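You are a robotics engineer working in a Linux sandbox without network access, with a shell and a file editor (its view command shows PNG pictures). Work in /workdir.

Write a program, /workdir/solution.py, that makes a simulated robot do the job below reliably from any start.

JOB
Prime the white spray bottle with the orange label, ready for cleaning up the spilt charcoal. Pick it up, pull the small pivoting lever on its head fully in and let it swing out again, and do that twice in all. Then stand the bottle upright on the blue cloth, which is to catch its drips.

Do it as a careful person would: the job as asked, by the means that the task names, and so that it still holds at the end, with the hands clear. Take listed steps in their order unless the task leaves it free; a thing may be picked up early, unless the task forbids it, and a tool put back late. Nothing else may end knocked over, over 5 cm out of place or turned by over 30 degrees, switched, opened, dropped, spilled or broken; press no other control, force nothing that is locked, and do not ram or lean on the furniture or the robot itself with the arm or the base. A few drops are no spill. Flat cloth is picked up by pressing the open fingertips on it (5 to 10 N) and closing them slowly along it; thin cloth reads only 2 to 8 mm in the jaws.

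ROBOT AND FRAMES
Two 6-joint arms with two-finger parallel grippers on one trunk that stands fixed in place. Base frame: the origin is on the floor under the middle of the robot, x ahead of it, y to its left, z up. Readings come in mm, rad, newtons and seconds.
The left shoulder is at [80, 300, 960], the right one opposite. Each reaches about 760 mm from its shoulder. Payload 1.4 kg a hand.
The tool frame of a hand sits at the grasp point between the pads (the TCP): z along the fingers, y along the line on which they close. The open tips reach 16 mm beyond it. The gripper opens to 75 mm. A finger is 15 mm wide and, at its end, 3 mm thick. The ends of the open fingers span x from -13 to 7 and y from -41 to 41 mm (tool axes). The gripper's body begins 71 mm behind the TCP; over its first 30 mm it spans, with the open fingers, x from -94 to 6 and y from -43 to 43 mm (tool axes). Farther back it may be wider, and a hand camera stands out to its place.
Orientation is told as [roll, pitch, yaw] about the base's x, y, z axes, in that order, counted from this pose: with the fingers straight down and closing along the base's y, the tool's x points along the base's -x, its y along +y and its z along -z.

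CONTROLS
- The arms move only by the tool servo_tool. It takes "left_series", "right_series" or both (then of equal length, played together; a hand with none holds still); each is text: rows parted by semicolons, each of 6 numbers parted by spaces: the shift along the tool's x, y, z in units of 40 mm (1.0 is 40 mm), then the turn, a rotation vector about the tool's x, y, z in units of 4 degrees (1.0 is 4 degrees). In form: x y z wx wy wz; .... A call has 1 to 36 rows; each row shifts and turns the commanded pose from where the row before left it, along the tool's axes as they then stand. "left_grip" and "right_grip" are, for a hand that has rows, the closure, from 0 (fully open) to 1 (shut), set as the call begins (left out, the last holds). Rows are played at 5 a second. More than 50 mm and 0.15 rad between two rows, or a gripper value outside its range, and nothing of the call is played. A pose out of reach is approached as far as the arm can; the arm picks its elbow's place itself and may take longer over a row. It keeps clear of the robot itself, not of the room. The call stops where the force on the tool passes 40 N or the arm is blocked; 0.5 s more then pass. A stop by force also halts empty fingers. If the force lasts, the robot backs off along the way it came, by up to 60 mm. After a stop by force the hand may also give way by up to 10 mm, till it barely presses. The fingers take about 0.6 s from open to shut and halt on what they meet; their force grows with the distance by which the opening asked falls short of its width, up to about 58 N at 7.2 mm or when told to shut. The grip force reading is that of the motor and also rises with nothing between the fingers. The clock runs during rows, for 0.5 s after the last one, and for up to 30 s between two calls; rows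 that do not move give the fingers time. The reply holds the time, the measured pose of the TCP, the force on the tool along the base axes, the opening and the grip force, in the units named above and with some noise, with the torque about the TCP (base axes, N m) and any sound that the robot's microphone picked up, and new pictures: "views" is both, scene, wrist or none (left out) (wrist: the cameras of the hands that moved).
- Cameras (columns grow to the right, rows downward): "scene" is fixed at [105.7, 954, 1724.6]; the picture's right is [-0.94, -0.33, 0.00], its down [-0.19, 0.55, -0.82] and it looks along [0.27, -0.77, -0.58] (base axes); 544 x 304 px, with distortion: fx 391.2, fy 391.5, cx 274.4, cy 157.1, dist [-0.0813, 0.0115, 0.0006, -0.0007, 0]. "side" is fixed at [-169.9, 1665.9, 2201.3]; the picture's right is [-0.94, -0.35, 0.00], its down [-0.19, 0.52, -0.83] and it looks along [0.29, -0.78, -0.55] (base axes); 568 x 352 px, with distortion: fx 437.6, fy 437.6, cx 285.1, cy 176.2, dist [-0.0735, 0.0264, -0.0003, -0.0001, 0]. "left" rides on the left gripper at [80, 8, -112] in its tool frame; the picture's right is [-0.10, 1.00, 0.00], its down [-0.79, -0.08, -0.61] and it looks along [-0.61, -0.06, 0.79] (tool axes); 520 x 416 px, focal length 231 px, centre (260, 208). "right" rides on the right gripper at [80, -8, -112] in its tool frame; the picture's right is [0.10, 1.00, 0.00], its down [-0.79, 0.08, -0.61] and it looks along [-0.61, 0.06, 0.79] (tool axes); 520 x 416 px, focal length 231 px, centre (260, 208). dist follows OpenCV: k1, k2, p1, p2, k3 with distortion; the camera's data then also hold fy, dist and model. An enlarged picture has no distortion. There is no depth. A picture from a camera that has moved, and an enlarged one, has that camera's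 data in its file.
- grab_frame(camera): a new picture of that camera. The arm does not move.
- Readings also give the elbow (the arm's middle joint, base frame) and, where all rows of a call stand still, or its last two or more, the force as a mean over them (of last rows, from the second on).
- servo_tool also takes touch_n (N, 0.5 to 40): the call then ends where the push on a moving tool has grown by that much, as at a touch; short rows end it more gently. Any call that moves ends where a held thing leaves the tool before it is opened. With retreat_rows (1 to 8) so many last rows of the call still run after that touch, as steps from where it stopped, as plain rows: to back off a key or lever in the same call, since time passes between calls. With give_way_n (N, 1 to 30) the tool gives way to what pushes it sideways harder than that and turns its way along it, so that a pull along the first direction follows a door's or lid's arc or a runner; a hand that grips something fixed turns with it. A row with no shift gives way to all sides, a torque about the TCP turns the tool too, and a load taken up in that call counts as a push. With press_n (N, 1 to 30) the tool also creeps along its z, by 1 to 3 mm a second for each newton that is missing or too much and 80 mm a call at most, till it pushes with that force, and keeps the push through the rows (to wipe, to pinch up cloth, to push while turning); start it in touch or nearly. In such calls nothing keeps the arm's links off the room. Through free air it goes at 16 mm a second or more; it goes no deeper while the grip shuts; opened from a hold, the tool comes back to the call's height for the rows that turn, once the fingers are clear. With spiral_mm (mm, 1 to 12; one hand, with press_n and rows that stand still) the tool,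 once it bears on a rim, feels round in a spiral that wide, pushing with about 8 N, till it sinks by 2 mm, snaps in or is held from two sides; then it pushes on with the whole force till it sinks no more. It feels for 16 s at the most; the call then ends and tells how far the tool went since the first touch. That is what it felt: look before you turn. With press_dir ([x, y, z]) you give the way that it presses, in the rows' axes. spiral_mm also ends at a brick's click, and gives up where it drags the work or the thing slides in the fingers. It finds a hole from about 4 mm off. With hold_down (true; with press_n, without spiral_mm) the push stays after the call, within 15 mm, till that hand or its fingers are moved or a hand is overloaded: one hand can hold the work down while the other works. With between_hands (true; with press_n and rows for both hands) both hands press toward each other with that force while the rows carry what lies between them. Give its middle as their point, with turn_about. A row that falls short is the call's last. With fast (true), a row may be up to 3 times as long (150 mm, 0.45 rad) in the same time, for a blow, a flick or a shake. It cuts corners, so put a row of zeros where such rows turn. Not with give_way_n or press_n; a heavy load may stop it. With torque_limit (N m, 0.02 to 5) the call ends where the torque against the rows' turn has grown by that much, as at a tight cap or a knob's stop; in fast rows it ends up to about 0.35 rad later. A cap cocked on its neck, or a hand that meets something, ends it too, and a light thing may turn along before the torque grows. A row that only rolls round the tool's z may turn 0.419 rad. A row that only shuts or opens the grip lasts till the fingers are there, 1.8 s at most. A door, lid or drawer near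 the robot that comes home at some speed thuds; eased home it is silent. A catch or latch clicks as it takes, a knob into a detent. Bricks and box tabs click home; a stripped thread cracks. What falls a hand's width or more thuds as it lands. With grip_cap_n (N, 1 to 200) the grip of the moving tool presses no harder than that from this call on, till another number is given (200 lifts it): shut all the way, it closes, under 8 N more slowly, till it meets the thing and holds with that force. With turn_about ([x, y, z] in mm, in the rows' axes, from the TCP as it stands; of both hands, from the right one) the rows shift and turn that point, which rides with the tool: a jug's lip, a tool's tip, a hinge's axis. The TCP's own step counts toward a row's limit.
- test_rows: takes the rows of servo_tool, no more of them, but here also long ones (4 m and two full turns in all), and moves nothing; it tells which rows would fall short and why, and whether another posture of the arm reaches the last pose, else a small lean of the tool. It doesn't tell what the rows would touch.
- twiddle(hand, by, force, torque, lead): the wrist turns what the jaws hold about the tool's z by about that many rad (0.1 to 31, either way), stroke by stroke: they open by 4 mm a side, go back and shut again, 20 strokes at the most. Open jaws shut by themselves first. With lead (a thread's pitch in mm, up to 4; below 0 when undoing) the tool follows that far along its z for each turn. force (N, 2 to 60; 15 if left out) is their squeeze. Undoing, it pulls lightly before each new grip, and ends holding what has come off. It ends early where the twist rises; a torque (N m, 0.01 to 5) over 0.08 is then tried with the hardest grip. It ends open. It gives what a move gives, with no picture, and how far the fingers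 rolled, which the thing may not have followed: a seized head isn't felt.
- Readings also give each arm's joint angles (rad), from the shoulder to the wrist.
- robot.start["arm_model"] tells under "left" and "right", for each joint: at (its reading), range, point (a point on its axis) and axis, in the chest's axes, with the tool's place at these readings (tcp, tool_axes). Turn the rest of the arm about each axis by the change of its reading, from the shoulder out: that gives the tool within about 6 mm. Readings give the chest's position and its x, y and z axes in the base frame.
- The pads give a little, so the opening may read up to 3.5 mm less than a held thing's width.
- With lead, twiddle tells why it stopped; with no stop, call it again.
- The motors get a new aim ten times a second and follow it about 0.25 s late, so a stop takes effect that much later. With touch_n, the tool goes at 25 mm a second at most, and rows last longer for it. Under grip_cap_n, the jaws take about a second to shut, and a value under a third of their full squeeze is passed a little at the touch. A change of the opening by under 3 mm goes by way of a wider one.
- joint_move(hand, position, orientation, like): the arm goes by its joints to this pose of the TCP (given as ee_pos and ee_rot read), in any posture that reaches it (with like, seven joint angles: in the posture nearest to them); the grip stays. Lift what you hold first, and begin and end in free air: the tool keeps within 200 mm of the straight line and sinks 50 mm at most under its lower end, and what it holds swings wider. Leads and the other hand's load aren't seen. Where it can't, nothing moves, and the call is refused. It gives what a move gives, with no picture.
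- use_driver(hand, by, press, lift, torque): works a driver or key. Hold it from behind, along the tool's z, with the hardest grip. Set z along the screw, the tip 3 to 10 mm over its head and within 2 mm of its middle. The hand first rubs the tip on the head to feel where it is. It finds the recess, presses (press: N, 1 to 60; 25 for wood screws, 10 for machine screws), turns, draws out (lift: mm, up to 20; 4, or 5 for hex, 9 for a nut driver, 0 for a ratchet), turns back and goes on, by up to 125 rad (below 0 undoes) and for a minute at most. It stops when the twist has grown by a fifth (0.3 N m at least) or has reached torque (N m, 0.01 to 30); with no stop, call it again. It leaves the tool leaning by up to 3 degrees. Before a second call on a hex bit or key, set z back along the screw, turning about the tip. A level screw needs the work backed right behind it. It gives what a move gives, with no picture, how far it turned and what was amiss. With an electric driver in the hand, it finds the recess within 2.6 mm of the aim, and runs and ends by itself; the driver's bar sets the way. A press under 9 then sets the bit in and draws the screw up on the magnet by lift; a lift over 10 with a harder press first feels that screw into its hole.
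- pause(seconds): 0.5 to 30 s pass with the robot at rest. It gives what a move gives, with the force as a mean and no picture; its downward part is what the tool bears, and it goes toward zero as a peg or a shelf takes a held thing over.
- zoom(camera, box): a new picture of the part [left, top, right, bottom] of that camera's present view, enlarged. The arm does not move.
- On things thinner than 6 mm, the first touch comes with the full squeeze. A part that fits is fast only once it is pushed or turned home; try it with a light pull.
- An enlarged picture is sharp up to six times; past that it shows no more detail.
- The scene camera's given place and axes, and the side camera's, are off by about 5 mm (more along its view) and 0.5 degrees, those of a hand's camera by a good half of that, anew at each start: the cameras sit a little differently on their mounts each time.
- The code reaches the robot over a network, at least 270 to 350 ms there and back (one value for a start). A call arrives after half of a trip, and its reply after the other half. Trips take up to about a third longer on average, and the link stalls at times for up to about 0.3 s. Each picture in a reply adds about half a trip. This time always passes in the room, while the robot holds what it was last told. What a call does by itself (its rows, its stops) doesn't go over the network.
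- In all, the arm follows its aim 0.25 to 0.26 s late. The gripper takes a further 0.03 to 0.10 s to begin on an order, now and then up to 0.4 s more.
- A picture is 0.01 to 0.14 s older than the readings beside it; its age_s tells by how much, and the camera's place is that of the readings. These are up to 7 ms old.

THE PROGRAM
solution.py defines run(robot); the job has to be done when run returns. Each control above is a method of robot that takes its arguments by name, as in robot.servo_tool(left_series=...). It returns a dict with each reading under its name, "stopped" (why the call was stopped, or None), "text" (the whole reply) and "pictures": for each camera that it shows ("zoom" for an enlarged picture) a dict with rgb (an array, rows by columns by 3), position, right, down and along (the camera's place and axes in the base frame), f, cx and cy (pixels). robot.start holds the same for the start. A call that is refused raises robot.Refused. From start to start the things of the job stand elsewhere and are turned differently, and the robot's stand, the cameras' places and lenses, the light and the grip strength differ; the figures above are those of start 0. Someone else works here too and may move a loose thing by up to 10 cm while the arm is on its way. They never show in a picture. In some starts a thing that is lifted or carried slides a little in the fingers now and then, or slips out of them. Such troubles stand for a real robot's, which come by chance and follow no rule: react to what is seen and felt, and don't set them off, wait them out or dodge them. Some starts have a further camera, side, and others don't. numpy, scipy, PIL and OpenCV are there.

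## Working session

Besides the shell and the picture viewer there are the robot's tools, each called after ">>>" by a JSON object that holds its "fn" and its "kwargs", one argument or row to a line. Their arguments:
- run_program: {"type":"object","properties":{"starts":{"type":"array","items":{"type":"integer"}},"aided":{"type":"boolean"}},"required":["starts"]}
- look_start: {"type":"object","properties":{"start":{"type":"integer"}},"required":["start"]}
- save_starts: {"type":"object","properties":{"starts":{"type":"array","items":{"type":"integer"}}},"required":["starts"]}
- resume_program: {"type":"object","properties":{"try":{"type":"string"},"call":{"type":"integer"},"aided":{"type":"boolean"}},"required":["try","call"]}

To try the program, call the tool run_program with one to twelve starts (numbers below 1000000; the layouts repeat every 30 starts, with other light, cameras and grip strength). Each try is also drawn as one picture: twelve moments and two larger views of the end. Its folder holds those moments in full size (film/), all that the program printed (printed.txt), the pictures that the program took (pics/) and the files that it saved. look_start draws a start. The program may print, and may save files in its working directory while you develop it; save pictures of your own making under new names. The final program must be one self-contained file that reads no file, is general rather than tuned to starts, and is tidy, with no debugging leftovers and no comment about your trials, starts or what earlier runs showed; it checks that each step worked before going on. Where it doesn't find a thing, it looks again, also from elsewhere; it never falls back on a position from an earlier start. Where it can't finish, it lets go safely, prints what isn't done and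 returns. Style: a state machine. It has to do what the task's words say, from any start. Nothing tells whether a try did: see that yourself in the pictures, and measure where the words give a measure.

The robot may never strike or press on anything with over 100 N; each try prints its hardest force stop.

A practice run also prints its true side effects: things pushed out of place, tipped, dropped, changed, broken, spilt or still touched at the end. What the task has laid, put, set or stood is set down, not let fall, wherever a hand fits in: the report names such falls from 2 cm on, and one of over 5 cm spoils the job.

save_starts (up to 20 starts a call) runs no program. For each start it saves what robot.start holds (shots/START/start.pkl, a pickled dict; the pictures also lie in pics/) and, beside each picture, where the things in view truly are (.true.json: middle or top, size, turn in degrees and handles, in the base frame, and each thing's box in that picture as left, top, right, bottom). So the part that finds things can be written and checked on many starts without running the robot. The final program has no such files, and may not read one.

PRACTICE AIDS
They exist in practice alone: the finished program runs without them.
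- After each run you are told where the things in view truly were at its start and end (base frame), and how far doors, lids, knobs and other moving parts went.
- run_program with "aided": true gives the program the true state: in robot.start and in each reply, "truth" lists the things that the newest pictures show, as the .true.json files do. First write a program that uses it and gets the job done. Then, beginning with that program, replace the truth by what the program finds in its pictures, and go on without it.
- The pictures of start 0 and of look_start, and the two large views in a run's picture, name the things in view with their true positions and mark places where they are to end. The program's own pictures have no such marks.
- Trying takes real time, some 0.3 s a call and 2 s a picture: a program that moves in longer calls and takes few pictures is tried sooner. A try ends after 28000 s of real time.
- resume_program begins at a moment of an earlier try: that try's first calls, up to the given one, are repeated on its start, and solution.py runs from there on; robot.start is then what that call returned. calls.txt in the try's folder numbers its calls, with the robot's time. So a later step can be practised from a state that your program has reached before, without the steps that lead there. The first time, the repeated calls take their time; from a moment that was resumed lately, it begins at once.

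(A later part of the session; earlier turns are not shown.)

```bash
cd /workdir; ls; ls dev runs; wc -l dev/*.py; cat dev/kin_lib.py
```

```text
dev
pics
runs
shots
solution.py
start0
dev:
S.pkl
ba.py
calib0.py
cover.py
exp1_body.py
exp2_body.py
exp3_body.py
exp4_body.py
kin.py
kin_lib.py
m0.png
m12.png
m24.png
mont.py
rect.py
rect2.py
summ.py
v.png
views.pkl
vis.py

runs:
003_start11
003_start25
004_start25
005_start18
005_start8
006_start0
006_start17
007_start0
008_start0
   35 dev/ba.py
   19 dev/calib0.py
   29 dev/cover.py
   46 dev/exp1_body.py
   41 dev/exp2_body.py
   50 dev/exp3_body.py
   16 dev/exp4_body.py
   63 dev/kin.py
   38 dev/kin_lib.py
   11 dev/mont.py
   17 dev/rect.py
   18 dev/rect2.py
   15 dev/summ.py
  161 dev/vis.py
  559 total
import numpy as np, math
from scipy.spatial.transform import Rotation as Rot
R0=np.diag([-1.,1,-1])
def rx(a): c,s=math.cos(a),math.sin(a); return np.array([[1,0,0],[0,c,-s],[0,s,c]])
def ry(a): c,s=math.cos(a),math.sin(a); return np.array([[c,0,s],[0,1,0],[-s,0,c]])
def rz(a): c,s=math.cos(a),math.sin(a); return np.array([[c,-s,0],[s,c,0],[0,0,1]])
def rpy(v): return rz(v[2])@ry(v[1])@rx(v[0])@R0
def level(yaw,dip): return rz(yaw)@ry(dip-math.pi/2)@R0
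SIDE={'left':1,'right':-1}
L1,L2,L3,BEND=264.0,252.3,74.3,0.2401
WR=np.array([43.9,0,165.7])
LIM=np.array([[-2.583,3.019],[-1.536,2.059],[0.035,3.054],[-1.536,1.536],[0.035,3.107],[-2.059,2.059]])
def fk(hand,q):
    s=SIDE[hand]; A=rz(-s*q[0]); base=np.array([60,300*s,960.])
    d=lambda a:A@np.array([math.sin(a),0,math.cos(a)])
    sh=base+A@[20,0,0]; el=sh+L1*d(q[1]); w5=el+L2*d(q[1]+q[2]-BEND); t=q[1]+q[2]+q[3]; w=w5+L3*d(t)
    R=A@ry(t)@rx(-s*(q[4]-math.pi/2))@rz(-s*q[5])
    return w+R@WR,R,(sh,el,w5,w)
def ik(hand,p,R):
    s=SIDE[hand]; w=p-R@WR-np.array([60,300*s,960.])
    az=math.atan2(w[1],w[0]); M=rz(-az)@R
    t=math.atan2(M[0,2],M[2,2]); 
    if t<-0.5: t+=2*math.pi
    b=-math.asin(np.clip(M[1,2],-1,1)); c=math.atan2(M[1,0],M[1,1])
    x=math.hypot(w[0],w[1])-20-L3*math.sin(t); z=w[2]-L3*math.cos(t)
    k=(x*x+z*z-L1*L1-L2*L2)/(2*L1*L2)
    if abs(k)>1: return None
    e=math.acos(k); a=math.atan2(x,z)-math.atan2(L2*math.sin(e),L1+L2*math.cos(e))
    return np.array([-s*az,a,e+BEND,t-a-e-BEND,math.pi/2-s*b,-s*c])
def margin(q): return -9 if q is None else min(np.min(np.minimum(q-LIM[:,0],LIM[:,1]-q)),q[2]-BEND-0.25)
def fk_model(m,q7):
    R=np.eye(3); t=np.zeros(3)
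    for i in range(7):
        a=np.array(m['axis'][i]); 
        if not a.any(): continue
        Ri=Rot.from_rotvec(a/np.linalg.norm(a)*(q7[i]-m['at'][i])).as_matrix(); p=np.array(m['point'][i])
        t=t+R@(p-Ri@p); R=R@Ri
    return R@m['tcp']+t+[0,0,960],R@np.array(m['tool_axes']).T
```

```bash
cd /workdir; cat dev/vis.py
```

```text
import math, json
import cv2, numpy as np
from scipy.spatial.transform import Rotation
UP=np.array([0.,0,1])
def rot(v): return Rotation.from_rotvec(v).as_matrix()
def rotvec(R): return Rotation.from_matrix(R).as_rotvec()
def rz(a): c,s=math.cos(a),math.sin(a); return np.array([[c,-s,0],[s,c,0],[0,0,1]])
def ry(a): c,s=math.cos(a),math.sin(a); return np.array([[c,0,s],[0,1,0],[-s,0,c]])

class Picture:
    def __init__(self, data):
        self.rgb=np.asarray(data['rgb'],np.float32)[...,:3]
        self.eye=np.array(data['position'],float)
        axes=np.array([data['right'],data['down'],data['along']],float)
        u,_,v=np.linalg.svd(axes); self.axes=u@v
        self.f=np.array([data['f'],data.get('fy',data['f'])],float)
        self.centre=np.array([data['cx'],data['cy']],float)-0.5
        self.k=np.array(data.get('dist',[0,0]),float)[:2]
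        self.size=np.array(self.rgb.shape[1::-1])
        self.smooth=cv2.GaussianBlur(self.rgb,(0,0),0.7)
        r,g,b=np.moveaxis(self.smooth,2,0)
        warm=(r-b)/(r+b+8); red=(r-g)/(r+g+8)
        self.orange=np.clip((warm-0.36)/0.2,0,1)*np.clip((red-0.14)/0.1,0,1)*np.clip((r-35)/25,0,1)*np.clip((g-b)/(g+8)/0.15,0,1)
        self.white=np.clip((0.22-np.abs(warm))/0.12,0,1)*np.clip((g-70)/80,0,1)
    def depth(self,p): return (p-self.eye)@self.axes[2]
    def project(self,p):
        c=(p-self.eye)@self.axes.T; xy=c[...,:2]/np.maximum(c[...,2:],1.0)
        r2=np.minimum((xy**2).sum(-1,keepdims=True),1.0)
        return self.centre+self.f*xy*(1+self.k[0]*r2+self.k[1]*r2*r2)
    def ray(self,px):
        d=(np.asarray(px,float)-self.centre)/self.f; xy=d
        for _ in range(4):
            r2=(xy**2).sum(-1,keepdims=True); xy=d/(1+self.k[0]*r2+self.k[1]*r2*r2)
        return np.concatenate([xy,np.ones_like(xy[...,:1])],-1)@self.axes
    def on_plane(self,px,z):
        d=self.ray(px); return self.eye+d*(z-self.eye[2])/np.minimum(d[...,2:],-1e-3)
    def inside(self,px,edge=0): return np.all((px>=edge)&(px<=self.size-1-edge),-1)

BACKGROUND,WHITE,ORANGE,LABEL=0,1,2,3
SH={'a0': 48.0, 'b0': 25.0, 'a1': 52.5, 'b1': 27.1, 'a2': 52.7, 'b2': 29.2, 'a3': 48.9, 'b3': 27.5, 'a4': 41.5, 'b4': 24.5, 'a5': 30.4, 'b5': 20.8, 'a6': 18.4, 'b6': 16.5, 'r7': 13.4, 'r8': 13.7, 'n': 2.5, 'rc': 16.2, 'zc0': 209.4, 'zc1': 226.8, 'rs': 10.6, 'hw': 11.1, 'hf': 43.6, 'htf': 270.1, 'htb': 267.0, 'hub': -23.2, 'hus': -31.6, 'tu0': -39.2, 'tz0': 232.1, 'tu1': -32.9, 'tz1': 227.0, 'hzb': 239.8, 'hzf': 250.3, 'nu': 57.6, 'nz0': 252.7, 'nz1': 267.5, 'nw': 7.1, 'gw': 5.9, 'g0': 30.9, 'g1': 39.3, 'g2': 39.5, 'g3': 46.5, 'g4': 38.2, 'g5': 43.7, 'gzk': 221.9, 'gzt': 202.0, 'pu': 35.5}
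def ring(z,a,b,n=2.0):
    t=np.linspace(0,2*math.pi,32,endpoint=False); c,s=np.cos(t),np.sin(t)
    return np.c_[a*np.sign(c)*np.abs(c)**(2/n),b*np.sign(s)*np.abs(s)**(2/n),np.full(32,z)]
def slab(outline,half): return np.array([(u,v,z) for u,z in outline for v in (-half,half)],float)
def build(S,pull=0.0):
    g=type('S',(),S)
    sec=[(0,g.a0,g.b0,g.n),(6,g.a1,g.b1,g.n),(55,g.a2,g.b2,g.n),(100,g.a2,g.b2,g.n),(115,g.a3,g.b3,g.n),(130,g.a4,g.b4,g.n),(150,g.a5,g.b5,(g.n+2)/2),(172,g.a6,g.b6,2),(186,g.r7,g.r7,2),(g.zc0,g.r8,g.r8,2)]
    body=[(LABEL if lo[0]<100 else WHITE,np.vstack([ring(*lo),ring(*hi)])) for lo,hi in zip(sec,sec[1:])]
    collar=(ORANGE,np.vstack([ring(g.zc0,g.rc,g.rc),ring(g.zc1,g.rc,g.rc)]))
    stem=(ORANGE,np.vstack([ring(g.zc1,g.rs,g.rs),ring(g.hzb,g.rs,g.rs)]))
    head=(WHITE,slab([(g.hf,g.htf),(g.hub,g.htb),(g.hus,259),(g.tu0+(g.hus-g.tu0)*(g.hzb-g.tz0)/(259-g.tz0),g.hzb),(12,g.hzb),(g.hf,g.hzf)],g.hw))
    tail=(WHITE,slab([(g.tu0+(g.hus-g.tu0)*(g.hzb-g.tz0)/(259-g.tz0),g.hzb),(g.tu0,g.tz0),(g.tu1,g.tz1),(-16,g.hzb)],g.hw))
    nozzle=(ORANGE,slab([(g.hf,g.nz0),(g.nu,g.nz0),(g.nu,g.nz1),(g.hf,g.nz1)],g.nw))
    pv=np.array([g.pu,0,248]); turn=lambda v:(v-pv)@ry(pull).T+pv
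    zz=lambda u:g.hzb+(g.hzf-g.hzb)*(u-12)/(g.hf-12)
    t1=(ORANGE,turn(slab([(g.g0,zz(g.g0)),(g.g1,zz(g.g1)),(g.g3,g.gzk),(g.g2,g.gzk)],g.gw)))
    t2=(ORANGE,turn(slab([(g.g2,g.gzk),(g.g3,g.gzk),(g.g5,g.gzt),(g.g4,g.gzt)],g.gw)))
    return body,collar,stem,head,tail,nozzle,t1,t2
def stacked(parts,eye,axis):
    gap=lambda part:max(part[1][:,axis].min()-eye[axis],eye[axis]-part[1][:,axis].max())
    return sorted(parts,key=gap,reverse=True)
def far_to_near(M,eye):
    body,collar,stem,head,tail,nozzle,t1,t2=M
    column=stacked([body[-1],collar,stem],eye,2)
    middle=[tail]+column+[t1,t2] if eye[0]>17 else [t1,t2]+column+[tail] if eye[0]<-17 else [t1,t2,tail]+column
    top=[head,nozzle] if eye[0]>44 else [nozzle,head]
    low=stacked(body[:-1],eye,2)
    return low+middle+top if eye[2]>244 else top+low+middle if eye[2]>186 else top+middle+low
PIVOT=np.array([0,0,220.])
def outlines(pic,M,p,R):
    out=[]
    for kind,v in far_to_near(M,R.T@(pic.eye-p)):
        w=v@R.T+p
        if pic.depth(w).min()<12: continue
        px=pic.project(w); idx=cv2.convexHull(px.astype(np.float32),clockwise=False,returnPoints=False)[:,0]
        out.append((kind,v[idx],px[idx],v,idx))
    return out
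def paint(lines,shape,values,offset=0,scale=1.0):
    im=np.zeros(shape,np.uint8)
    for l,val in zip(lines,values):
        cv2.fillConvexPoly(im,np.round(np.clip((l[2]-offset)*scale,-3e4,3e4)*16).astype(np.int32),int(val),shift=4)
    return im
def rim(pic,M,p,R,spacing=3.0,links=False):
    lines=outlines(pic,M,p,R)
    if not lines: return None
    ids=paint(lines,pic.rgb.shape[:2],range(1,len(lines)+1)); kinds=np.array([BACKGROUND]+[l[0] for l in lines])
    out=[]
    for i,(kind,v,px,allv,idx) in enumerate(lines,1):
        d=np.roll(px,-1,0)-px; L=np.hypot(*d.T)+1e-9; cum=np.r_[0,np.cumsum(L)]
        s=np.arange(spacing/2,min(cum[-1],6000),spacing); e=np.searchsorted(cum,s)-1; t=((s-cum[e])/L[e])[:,None]
        at=px[e]+t*d[e]; n=np.c_[d[e,1],-d[e,0]]/L[e,None]
        ok=pic.inside(at,4); e,t,at,n=e[ok],t[ok],at[ok],n[ok]
        look=lambda k:ids[tuple(np.round(at+k*n).astype(int).T[::-1])]
        a,b=look(-1.5),look(2.0); other=kinds[b]
        ok=(a==i)&(b<i)&(other!=kind)&(other!=LABEL)&((kind!=LABEL)|(other==BACKGROUND))
        depth=pic.depth(v@R.T+p); z0,z1=depth[e,None],np.roll(depth,-1)[e,None]; t=t*z0/(t*z0+(1-t)*z1)
        pts=v[e]+t*(np.roll(v,-1,0)[e]-v[e])
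        out.append(np.c_[pts,n,(kind==ORANGE)*1.0-(other==ORANGE),np.full(len(e),id_of(M,allv)),idx[e],np.roll(idx,-1)[e],t][ok])
    return np.vstack(out)
def flat(M): return list(M[0])+list(M[1:])
def id_of(M,v): return [k for k,q in enumerate(flat(M)) if q[1] is v][0]
def find_edges(pic,at,n,sign,reach):
    s=np.arange(-reach-2,reach+2.01,0.5); grid=(at[:,None]+s[None,:,None]*n[:,None]).astype(np.float32)
    take=lambda im:cv2.remap(im,grid[...,0],grid[...,1],cv2.INTER_LINEAR,borderMode=cv2.BORDER_REPLICATE)
    col,org=take(pic.smooth),take(pic.orange)
    step=np.linalg.norm(col[:,5:-3]-col[:,3:-5],axis=2)
    o_in,o_out=org[:,:-8],org[:,8:]; lum=col.max(2); l_in,l_out=lum[:,:-8],lum[:,8:]
    sign=sign[:,None]
    fits=np.where(sign!=0,np.clip(sign*(o_in-o_out)*1.5,0,1),np.clip((l_in-50)/40,0,1)*np.clip((l_out-35)/50,0,1))
    strength=step/(step+10)*fits
    s=s[4:-4]; peak=np.zeros_like(step,bool); peak[:,1:-1]=(step[:,1:-1]>=step[:,:-2])&(step[:,1:-1]>step[:,2:])
    k=np.clip(np.argmax(strength*peak*np.exp(-0.5*(s/reach)**2),1),1,len(s)-2); i=np.arange(len(k))
    a,b,c=step[i,k-1],step[i,k],step[i,k+1]
    return s[k]+0.25*np.clip((a-c)/np.minimum(a-2*b+c,-1e-6),-1,1),strength[i,k]*peak[i,k]
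def refine(pic,M,p,R,prior,sigma,reaches=(8,6,4,3,2,2)):
    p0,Rp=prior; W=1/np.array(sigma,float)**2
    for reach in reaches:
        e=rim(pic,M,p,R)
        if e is None or len(e)<20: return p,R,0.0,0.0,None
        pts,n,sign=e[:,:3],e[:,3:5],e[:,5]
        at=pic.project(pts@R.T+p); off,strength=find_edges(pic,at,n,sign,reach); goal=at+off[:,None]*n
        for _ in range(3):
            c=p+R@PIVOT; w=pts@R.T+p; now=pic.project(w); res=((goal-now)*n).sum(1)
            g=np.stack([((pic.project(w+d*0.01)-now)*n).sum(1)/0.01 for d in np.eye(3)],1)
            J=np.c_[g,np.cross(w-c,g)]
            wt=strength**2*np.where(sign!=0,1.0,0.5)/(1+(res/(0.35*reach))**2)
            H=J.T@(J*wt[:,None])+np.diag(W)
            x=np.linalg.solve(H,J.T@(wt*res)+W*np.r_[p0+Rp@PIVOT-c,rotvec(Rp@R.T)])
            R=rot(x[3:])@R; p=c+x[:3]-R@PIVOT
    hit=(np.abs(res)<1.3)&(strength>0.25)
    return p,R,(hit&(sign!=0)).sum()/max((sign!=0).sum(),15),(hit&(sign==0)).sum()/max((sign==0).sum(),15),(e,goal,wt,H)
def slide(pic,M,p,R,window):
    """best shift in the picture of the model at this pose; window in mm"""
    c=p+R@PIVOT; per_mm=pic.f[0]/max(pic.depth(c),30); scale=min(1.0,0.5/per_mm)
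    lines=outlines(pic,M,p,R)
    if not lines: return -1,p
    px=np.vstack([l[2] for l in lines]); w=window*per_mm; mid=pic.project(c)
    lo=np.maximum(px.min(0),mid-230*per_mm)-8*per_mm; hi=np.minimum(px.max(0),mid+230*per_mm)+8*per_mm
    shape=np.ceil((hi-lo)*scale).astype(int); m=int(w*scale)+1
    t=paint(lines,shape[::-1],[l[0] for l in lines],lo,scale)
    near=lambda mask,mm:cv2.dilate(mask.astype(np.uint8),np.ones((2*max(1,round(mm*per_mm*scale))+1,)*2,np.uint8))>0
    o,wh=t==ORANGE,t==WHITE; around=near(o,8)&~o&(t!=LABEL); out=near(wh,6)&(t==BACKGROUND)
    if o.sum()<3 or wh.sum()<3: return -1,p
    A=np.array([[1/scale,0,lo[0]-m/scale],[0,1/scale,lo[1]-m/scale]])
    crop=lambda im:cv2.warpAffine(im,A,tuple(shape+2*m),flags=cv2.INTER_LINEAR|cv2.WARP_INVERSE_MAP)
    corr=lambda im,k:cv2.matchTemplate(crop(im),k.astype(np.float32),cv2.TM_CCORR)
    score=corr(pic.orange,(o-1.0*around)/o.sum())+0.5*corr(pic.white,wh/wh.sum()-out/max(out.sum(),1))
    _,best,_,k=cv2.minMaxLoc(score)
    to=pic.ray(mid+(np.array(k)-m)/scale)
    return best,p+pic.eye+to*pic.depth(c)-c
def load(f):
    f=f.replace('.png',''); d=json.load(open(f+'.json')); d['rgb']=cv2.imread(f+'.png')[...,::-1]; return Picture(d)
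def draw(pic,M,p,R,z=3,half=None):
    im=cv2.resize(pic.rgb[...,::-1].astype('u1'),None,fx=z,fy=z,interpolation=cv2.INTER_CUBIC)
    e=rim(pic,M,p,R,2.0)
    if e is not None:
      for q,s in zip(pic.project(e[:,:3]@R.T+p),e[:,5]): cv2.circle(im,tuple(np.round((q+.5)*z-.5).astype(int)),1,(255,255,0) if s else (0,200,0),-1)
    if half:
        c=p+R@np.array([5,0,half[1]]); m=((pic.project(c)+.5)*z); r=half[0]*pic.f[0]/pic.depth(c)*z
        im=cv2.warpAffine(im,np.array([[r/250,0,m[0]-r],[0,r/250,m[1]-r*.8]]),(500,400),flags=cv2.INTER_AREA|cv2.WARP_INVERSE_MAP)
    return im
```

```bash
cd /workdir; cat dev/exp2_body.py | head -120; echo ------; cat dev/exp3_body.py; echo ------; cat dev/exp4_body.py
```

```text
import pickle
class Arm:
    def __init__(s,robot):
        s.r=robot; s.last=robot.start
    def pose(s,h): return np.array(s.last[h+'_ee_pos'],float),rpy(s.last[h+'_ee_rot'])
    def q(s,h): return np.delete(s.last[h+'_joint angles'],2)
    def follow(s,h,poses,**k):
        rows=[]
        for (p0,Ra),(p1,Rb) in zip(poses,poses[1:]):
            rows.append(np.r_[Ra.T@(p1-p0)/40,np.degrees(Rot.from_matrix(Ra.T@Rb).as_rotvec())/4])
        for i in range(0,len(rows),36):
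            s.last=s.r.servo_tool(**{h+'_series':'; '.join(' '.join('%.5f'%v for v in r) for r in rows[i:i+36])},**k)
        a,b=s.pose(h); p,R=poses[-1]
        print(h,'err',np.round(a-p,1),np.round(np.degrees(Rot.from_matrix(b@R.T).as_rotvec()),1),s.last['stopped'],s.last['clock'])
    def line(s,h,p,R,**k):
        p0,Ra=s.pose(h); rv=Rot.from_matrix(Ra.T@R).as_rotvec()
        n=max(1,int(np.ceil(max(np.linalg.norm(p-p0)/30,np.linalg.norm(rv)/.12))))
        s.follow(h,[(p0+(p-p0)*i/n,Ra@Rot.from_rotvec(rv*i/n).as_matrix()) for i in range(n+1)],**k)
    def swing(s,h,p,R,**k):
        q0=s.q(h); q1=ik(h,p,R); n=int(np.abs(q1-q0).sum()/0.1)+2
        s.follow(h,[fk(h,q0+(q1-q0)*i/n)[:2] for i in range(n+1)],**k)
def zoom_at(robot,cam,p,c,h):
    d=np.array(c)-p['position']; z=d@p['along']; x=d@p['right']/z; y=d@p['down']/z
    r2=x*x+y*y; k=1+p['dist'][0]*r2+p['dist'][1]*r2*r2
    u=p['cx']+p['f']*x*k; v=p['cy']+p['f']*y*k; r=h*p['f']/z
    return robot.zoom(camera=cam,box=[int(u-r),int(v-r),int(u+r),int(v+r)])
def run(robot):
    a=Arm(robot); S=robot.start['pictures']
    b=[t for t in robot.start['truth'] if t['name']=='spray bottle'][0]; c=np.array(b['centre'])
    for cam in ('scene','side'): zoom_at(robot,cam,S[cam],c,160)
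    for h,views in (('right',((5,0,255,130),(5,10,255,60),(25,0,255,130),(45,15,200,150),(65,-20,200,130),(80,10,200,130))),('left',((-20,0,255,130),(-45,15,200,150),(-65,-20,200,130),(-85,-10,200,90)))):
        p,R=a.pose(h)
        a.line(h,np.r_[p[0]-20,p[1],1020],R)
        home=(np.array([330,300*SIDE[h],1150.]),level(0,0))
        a.swing(h,*home)
        for yaw,dip,z,d in views:
            R=level(np.radians(yaw),np.radians(dip)); p=np.r_[c[:2],910+z]-d*level(np.radians(yaw),0)[:,2]
            if margin(ik(h,p,R))<0.05: print('skip',h,yaw); continue
            a.swing(h,p,R,views='wrist')
        a.line(h,p-R[:,2]*60,R)
        a.swing(h,*home)
------
M=build(SH)
def sight(robot,a,h,p,R,label=''):
    pic=Picture(robot.grab_frame(camera=h)['pictures'][h])
    dirn=(p+R@PIVOT-pic.eye); dirn/=np.linalg.norm(dirn)
    sc,p1=max((slide(pic,M,p+k*dirn,R,40) for k in (-15,0,15)),key=lambda a:a[0])
    p2,R2,so,sw,info=refine(pic,M,p1,R,(p1,R),[15,15,15,.07,.07,.07],(8,8,6,4,3,2,2))
    tp,tR=a.pose(h)
    print('sight',label,h,round(sc,2),round(so,2),round(sw,2),'tcp in bottle',np.round(R2.T@(tp-p2),1),'rot',np.round(np.degrees(rotvec(R2@R.T)),1))
    return p2,R2
def run(robot):
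    a=Arm(robot); S=robot.start['pictures']
    b=[t for t in robot.start['truth'] if t['name']=='spray bottle'][0]; c=np.array(b['centre']); n=np.radians(b['yaw']+180)
    Rb=rz(n); pb=np.r_[c[:2],910]-2.5*Rb[:,0]
    back=math.cos(n)>0
    for h in SIDE:
        p,R=a.pose(h); a.line(h,np.r_[p[0]-20,p[1],1020],R); a.swing(h,np.array([330,300*SIDE[h],1150.]),level(0,0))
    h='right'; G=level(0 if back else np.pi,np.radians(8)); g=np.array([5 if back else 2,0,251.])
    p,R=pb,Rb
    a.swing(h,p+R@(g-G[:,2]*120),R@G)
    for d in (60,0,0):
        p,R=sight(robot,a,h,p,R); a.line(h,p+R@(g-G[:,2]*d),R@G)
    p,R=sight(robot,a,h,p,R)
    a.last=robot.servo_tool(right_series='0 0 0 0 0 0;'*4+'0 0 0 0 0 0',right_grip=1); print('open',a.last['right_opening'],a.last['right_gripper_force'],a.last['right_wrist_force'])
    p,R=sight(robot,a,h,p,R)
    tp,tR=a.pose(h); inh=(tR.T@(p-tp),tR.T@R)
    a.line(h,tp+[0,0,60],tR); print(robot.pause(seconds=1)['right_wrist_force'])
    held=lambda:(a.pose('right')[0]+a.pose('right')[1]@inh[0],a.pose('right')[1]@inh[1])
    sight(robot,a,h,*held(),'lifted')
    yaw=math.atan2(tR[1,2],tR[0,2])
    a.line(h,np.array([500,0,tp[2]+60]),rz(np.radians(38)-yaw)@tR)
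    p,R=sight(robot,a,h,*held(),'carried')
    h='left'; G=level(-np.pi/2 if back else np.pi/2,np.radians(-25)); g=np.array([15,3 if back else -3,204.]); away=-level(-np.pi/2 if back else np.pi/2,0)[:,2]
    print('margin',margin(ik(h,p+R@(g+away*80),R@G)))
    a.swing(h,p+R@(g+away*80),R@G)
    for d in (35,35,0,0):
        p,R=sight(robot,a,h,p,R); a.line(h,p+R@(g+away*d),R@G)
    p,R=sight(robot,a,h,p,R)
    zoom_at(robot,'scene',S['scene'],p+R@PIVOT,120); zoom_at(robot,'side',S['side'],p+R@PIVOT,120)
    for w in (66,62,58,54,50,46,0,75,0,75):
        a.last=r=robot.servo_tool(left_series='0 0 0 0 0 0;'*3+'0 0 0 0 0 0',left_grip=1-w/75,views='wrist' if w in(0,75,58) else 'none')
        tr=[t for t in r.get('truth',[]) if 'trigger' in t['name']]
        print(w,r['left_opening'],r['left_gripper_force'],r['left_wrist_force'],r['right_wrist_force'],r['right_opening'],r['stopped'],tr[0]['now'] if tr else None,[l for l in r['text'].split('\n') if 'sound' in l])
    zoom_at(robot,'scene',S['scene'],p+R@PIVOT,120)
    sight(robot,a,'right',*held(),'after')
    a.line(h,p+R@(g+away*80),R@G)
    tp,tR=a.pose('right')
    for k in range(8):
        tp,tR=a.pose('right'); a.line('right',tp-[0,0,10],tR); print(a.last['right_ee_pos'],a.last['right_wrist_force'],a.last['right_torque'])
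    robot.servo_tool(right_series='0 0 0 0 0 0;'*4+'0 0 0 0 0 0',right_grip=0)
    a.line('right',tp-tR[:,2]*80,tR)
------
def run(robot):
    a=Arm(robot); h='right'; p0,Ra=a.pose(h); ax=np.cross([0,0,1],Ra[:,2]); ax/=np.linalg.norm(ax)
    cmd=[p0.copy(),Ra.copy()]
    def show(l):
        p,R=a.pose(h); r=a.last
        print(l,np.round(p-p0,1),'dip %.1f'%np.degrees(rotvec(R@Ra.T)@ax),'dq',np.round(np.degrees(a.q(h)-ik(h,*cmd)),1),r['right_wrist_force'],r['stopped'] or '')
    def mv(dz,dp=0,n=2,still=0,**k):
        rows=[]
        for i in range(n):
            R=cmd[1]; rows.append(np.r_[R.T@[0,0,dz]/40,R.T@ax*dp/4]/n)
            cmd[0]=cmd[0]+[0,0,dz/n]; cmd[1]=rot(ax*np.radians(dp/n))@R
        a.last=robot.servo_tool(right_series=';'.join([' '.join('%.5f'%v for v in row) for row in rows]+['0 0 0 0 0 0']*still),**k); show((dz,dp))
    show('start')
    mv(40,-6,4); mv(40,-6,4); mv(20); mv(20); mv(0,-5); mv(0,5); mv(0,5); mv(0,-5); mv(-10); mv(-10); mv(-10); mv(10); mv(10); mv(10);mv(-50,0,5)
    mv(-20,3,3);mv(-20,3,3);mv(-20,3,3);mv(-20,3,3)
    a.last=robot.servo_tool(right_series='0 0 0 0 0 0;'*4+'0 0 0 0 0 0',right_grip=0); show('open')
```

```bash
cd /workdir; cat runs/008_start0/printed.txt; echo; cat runs/007_start0/printed.txt; echo; cat runs/008_start0/calls.txt | cut -c1-200 | tail -30; cat dev/cover.py; cat dev/mont.py
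```

```text
start [0. 0. 0.] dip 0.0 dq [ 0.  -0.1  0.1 -0.   0.   0. ] [-4.8, -1.8, -0.5] 
(40, -6) [ 0.9 -1.   1.3] dip 0.3 dq [ 0.1  1.2  1.3  4.   0.2 -1.1] [-4.7, -0.2, -2.2] 
(40, -6) [4.  1.6 2.8] dip 0.7 dq [ 0.3  2.5  2.2  8.3  0.5 -0.8] [-12.3, -3.9, -9.9] 
(20, 0) [5.2 1.2 9.1] dip 2.9 dq [ 0.2  2.7  3.   9.5  0.5 -0.8] [-1.9, -0.2, -10.1] 
(20, 0) [ 7.1  1.5 34.2] dip 2.2 dq [ 0.2  2.5  2.8  9.1  0.5 -0.8] [-9.1, -2.3, -13.7] 
(0, -5) [9.9 3.4 1.6] dip 3.7 dq [ 0.2  4.3  1.7 15.2  0.2 -1.2] [-0.6, 0.0, -1.1] stopped in row 2 (right hand): the arm was blocked; the commanded pose is now the measured one
(0, 5) [11.8  3.6  1.9] dip 7.3 dq [ 0.2  5.1  1.9 12.6  0.4 -0.9] [-5.3, -1.8, -6.9] 
(0, 5) [12.2  3.5  1.1] dip 12.4 dq [ 0.2  6.4  0.7 12.9  0.3 -0.6] [-8.7, -2.5, -9.4] 
(0, -5) [13.4  3.2  2.4] dip 8.0 dq [ 0.2  6.1  0.2 14.4  0.2 -1.2] [7.7, 1.9, 4.5] 
(-10, 0) [10.4  2.5  1.8] dip 6.7 dq [ 0.2  5.2  0.2 13.8  0.4 -1.2] [4.4, 1.3, 2.7] 
(-10, 0) [7.7 1.7 1.2] dip 5.2 dq [ 0.2  4.2  0.8 12.6  0.2 -1.2] [4.5, 1.7, 3.7] 
(-10, 0) [5.  1.1 0.3] dip 3.9 dq [ 0.2  3.4  1.  11.8  0.2 -1.2] [1.7, 0.8, 2.3] 
(10, 0) [6.9 1.9 0.7] dip 4.4 dq [ 0.2  3.7  2.4 10.7  0.2 -1.2] [-5.3, -0.6, -5.1] 
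(10, 0) [11.   3.4  1.4] dip 5.5 dq [ 0.2  4.7  2.2 11.1  0.2 -1.2] [-5.2, -1.4, -6.6] 
(10, 0) [12.   3.3  2. ] dip 7.3 dq [ 0.2  5.3  1.9 12.6  0.2 -1.2] [-5.7, -2.0, -7.7] 
(-50, 0) [ 1.3  0.2 -1. ] dip 0.8 dq [ 0.1  2.1  1.2 10.   0.2 -1.1] [4.6, 0.7, 6.1] 
(-20, 3) [-1.9  0.4 -2.1] dip 0.4 dq [ 0.2  1.2  1.3  7.1  0.3 -0.5] [3.4, 1.0, 6.2] 
(-20, 3) [-2.8  0.  -2.7] dip 0.4 dq [ 0.1  0.6  0.7  5.2 -0.2 -0.1] [4.1, 1.0, 7.3] 
(-20, 3) [-6.2  1.6 -0.5] dip -0.8 dq [ 0.1 -0.6  1.2  1.8 -0.4  0.4] [0.5, 0.1, -0.2] stopped in row 3 (right hand): the arm was blocked; the commanded pose is now the measured one
(-20, 3) [-6.4  1.9 -1.4] dip -0.6 dq [ 0.1 -1.3  0.3  0.4 -0.6  1. ] [-1.9, -0.7, 1.4] 
open [ -7.9   1.1 -12.8] dip 1.6 dq [ 0.1 -1.2  0.7  2.1 -0.6  0.6] [-0.4, -0.7, 1.2] 

start [0. 0. 0.] dip 0.0 [-4.8, -1.8, -0.5] [0.17, -0.2, 0.03] 
(20, 0, {}) [ 1.8 -0.3  1.5] dip 2.6 [-1.8, 0.3, -0.9] [0.15, -0.43, -0.06] 
(20, 0, {}) [-0.4  0.1  2.7] dip 5.8 [-6.3, -2.3, -5.4] [0.15, -0.31, 0.04] 
(20, 0, {}) [-2.9 -0.8  3.8] dip 9.2 [-7.1, -1.7, -11.7] [0.16, -0.33, 0.05] 
(20, 0, {}) [-7.  -2.1  3.7] dip 12.7 [-11.6, -3.4, -16.1] [0.22, -0.41, 0.08] 
(20, 0, {}) [-9.8 -3.1 28.5] dip 12.1 [-8.9, -1.2, -14.8] [0.18, -0.43, 0.01] 
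(20, 0, {}) [-12.2  -3.4  49.1] dip 12.1 [-9.6, -2.8, -15.5] [0.19, -0.4, 0.06] 
(0, 0, {}) [-12.2  -3.4  49.3] dip 12.1 [-6.7, -2.3, -12.1] [0.16, -0.34, 0.0] 
(0, 0, {}) [-12.2  -3.4  49.3] dip 12.1 [-6.9, -2.3, -12.9] [0.19, -0.37, 0.02] 
(0, 0, {}) [-12.2  -3.4  49.4] dip 12.1 [-5.5, -1.7, -12.7] [0.17, -0.38, 0.06] 
pause [-12.1  -3.3  49.5] dip 12.0 [-6.0, -2.2, -12.1] [0.15, -0.41, 0.03] 
(0, -5, {}) [-2.4 -1.3 25.2] dip 10.3 [9.8, 3.3, -1.9] [-0.03, -0.17, -0.01] 
(0, -5, {}) [-1.8 -0.3 26.5] dip 5.3 [7.9, 1.9, -3.8] [-0.02, -0.15, 0.01] 
(0, 0, {}) [-1.7 -0.5 26.3] dip 5.3 [7.0, 2.7, -4.0] [-0.02, -0.19, -0.05] 
(10, 0, {}) [-3.8 -1.4 28.3] dip 5.9 [-1.9, -0.2, -11.3] [0.02, -0.28, -0.01] 
(-10, 0, {}) [-2.6 -1.  28.1] dip 5.3 [12.3, 3.9, 0.1] [-0.07, -0.05, -0.02] 
(-10, 0, {}) [-1.2 -0.8 16.8] dip 5.5 [11.3, 3.3, -0.5] [-0.07, -0.04, -0.05] 
(-10, 0, {}) [0.4 0.4 7.1] dip 5.6 [6.5, 2.1, -4.0] [-0.05, -0.14, 0.0] 
(0, 0, {}) [0.4 0.4 7. ] dip 5.6 [5.3, 1.8, -4.1] [-0.04, -0.16, -0.02] 
(-10, 0, {}) [2.4 0.8 4.4] dip 4.3 [6.9, 1.6, -2.7] [-0.03, -0.1, -0.05] 
(-10, 0, {}) [4.1 1.6 3.8] dip 2.9 [5.7, 1.5, -2.5] [-0.07, -0.09, -0.05] 
(-10, 0, {}) [5.1 2.2 3.1] dip 1.3 [5.6, 2.2, -2.0] [-0.12, 0.02, 0.03] 
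(-10, 0, {}) [6.4 2.8 2.3] dip -0.2 [5.1, 0.4, -0.7] [-0.16, 0.14, 0.01] 
(-10, 0, {}) [7.8 3.3 2.2] dip -1.7 [6.1, 2.0, 0.4] [-0.31, 0.47, -0.06] 
(-10, 0, {}) [6.6 3.1 2.1] dip -3.0 [4.9, 1.4, 0.4] [-0.29, 0.52, -0.05] 
(-10, 0, {}) [7.4 3.7 1.6] dip -4.3 [3.4, 1.6, 2.1] [-0.28, 0.56, -0.03] 
(-10, 0, {}) [8.  4.  0.8] dip -6.0 [3.7, 1.6, 2.6] [-0.25, 0.53, -0.09] 
(-10, 0, {}) [8.3 4.3 0.3] dip -7.4 [2.4, 1.5, 4.0] [-0.21, 0.59, -0.06] 
(-10, 0, {}) [ 8.1  5.1 -0.2] dip -9.0 [2.7, 1.1, 3.6] [-0.18, 0.65, -0.07] 
(-10, 0, {}) [ 7.6  5.1 -0.6] dip -10.6 [2.8, 0.6, 3.9] [-0.2, 0.61, 0.0] 
(-10, 0, {}) [ 6.9  5.2 -1.2] dip -12.2 [2.0, 0.8, 4.6] [-0.13, 0.6, -0.04] 
(0, 0, {}) [ 6.8  5.2 -1.2] dip -12.2 [2.7, 1.4, 4.0] [-0.12, 0.59, -0.02] 
(0, 0, {}) [ 6.8  5.2 -1.2] dip -12.2 [2.8, 0.9, 5.0] [-0.09, 0.6, -0.05] 
clock: 83.1
left_ee_pos: [330.0, 300.0, 1152.0]
left_ee_rot: [3.142, -1.565, 3.14]
left_wrist_force: [-0.3, -0.4, 1.0]
left_mean force: [0.34, -0.41, 0.31]
left_torque: [0.04, 0.04, -0.02]
left_opening: 75.3
left_gripper_force: 0.0
left_joint angles: [-0.003, -1.014, 0.0, 2.438, 0.141, 1.567, 0.0]
l
open [  6.    4.1 -10.5] dip -11.0 [-1.1, -0.7, 1.7] [0.04, 0.0, -0.03] 
(0, 0, {}) [  6.1   4.  -10.6] dip -11.0 [-1.4, 0.5, 1.2] [0.06, 0.04, -0.04] 

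4 18.7 s servo_tool
5 23.8 s servo_tool
6 24.1 s grab_frame
7 25.9 s servo_tool
8 26.3 s grab_frame
9 27.8 s servo_tool
10 28.3 s grab_frame
11 29.7 s servo_tool
12 30.1 s grab_frame
13 32.6 s servo_tool
14 34.4 s servo_tool
15 36.1 s servo_tool
16 37.4 s servo_tool
17 38.7 s servo_tool
18 40.5 s servo_tool
19 41.8 s servo_tool
20 43.1 s servo_tool
21 44.4 s servo_tool
22 45.6 s servo_tool
23 46.9 s servo_tool
24 48.2 s servo_tool
25 49.5 s servo_tool
26 50.8 s servo_tool
27 52.1 s servo_tool
28 54.0 s servo_tool
29 55.5 s servo_tool
30 56.9 s servo_tool
31 59.0 s servo_tool
32 60.5 s servo_tool
33 62.7 s servo_tool
import sys,json,glob; sys.path.insert(0,'dev'); from kin_lib import *
def lay(i):
    th={}
    for f in glob.glob(f'shots/{i}/pics/*.true.json'):
        for t in json.load(open(f))['things']: th.setdefault(t['name'],t)
    b=th['spray bottle']; return np.array(b['centre'][:2]),np.radians(b['yaw']+180),np.array(th['face cloth']['centre'][:2])
def best(c,n,z,dips,devs,lift=40):
    out=[]
    for h in SIDE:
        for back in (1,0):
            for dev in devs:
                for dip in dips:
                    R=level(n+(0 if back else np.pi)+np.radians(dev),np.radians(dip)); p=np.r_[c,z]
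                    m=min(margin(ik(h,p-R[:,2]*d+[0,0,l],R)) for d,l in ((0,0),(80,0),(0,lift)))
                    if m>0.12: out.append((abs(dev),-round(float(m),2),h[0],'back' if back else 'front',dip,dev))
    return sorted(out)
if __name__=='__main__':
  for i in range(30):
    c,n,cl=lay(i)
    o=best(c,n,1162,(0,10,20,30),(0,10,-10,20,-20,30,-30,40,-40))
    b=best(c,n,985,(15,20),(0,10,-10,20,-20,30,-30,40,-40))
    h=[x for x in o if x[2]!=o[0][2]][:1] if o else []
    print(i,c,round(np.degrees(n))%360,cl,'head',o[:1],h,'body',b[:1])
  for h in SIDE:
    for cl in ((672,128),(622,178),(572,178),(522,78)):
      for off in (0,30,50,70):
        sh=np.array([80,300*SIDE[h]]); d=(sh-cl)/np.linalg.norm(sh-cl); c=cl+off*d
        print(h,cl,off,[round(float(margin(ik(h,np.r_[c,1162+60],level(math.atan2(-d[1],-d[0]),np.radians(dip))))),2) for dip in (-10,0,10,20)],end=' | ')
      print()
import sys,cv2,numpy as np,os
def mont(fs,out,cols=4,w=420,flip=True,ims=None):
    if ims is None: ims=[cv2.imread(f) for f in fs]
    o=[]
    for f,im in zip(fs,ims):
        if flip and ('left' in os.path.basename(f) or 'right' in os.path.basename(f)): im=im[::-1,::-1]
        h=int(w*0.8); s=min(w/im.shape[1],h/im.shape[0]); im=cv2.resize(im,None,fx=s,fy=s,interpolation=cv2.INTER_AREA if s<1 else cv2.INTER_CUBIC)
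        z=np.zeros((h,w,3),'u1'); z[:im.shape[0],:im.shape[1]]=im[:h,:w]; cv2.putText(z,f.replace('runs/','').replace('pics/','').replace('.png','')[-40:],(3,12),0,0.4,(0,255,255),1); o.append(z)
    while len(o)%cols: o.append(o[0]*0)
    cv2.imwrite(out,np.vstack([np.hstack(o[i:i+cols]) for i in range(0,len(o),cols)]))
if __name__=='__main__': mont(sys.argv[3:],'dev/v.png',int(sys.argv[1]),int(sys.argv[2]))
```

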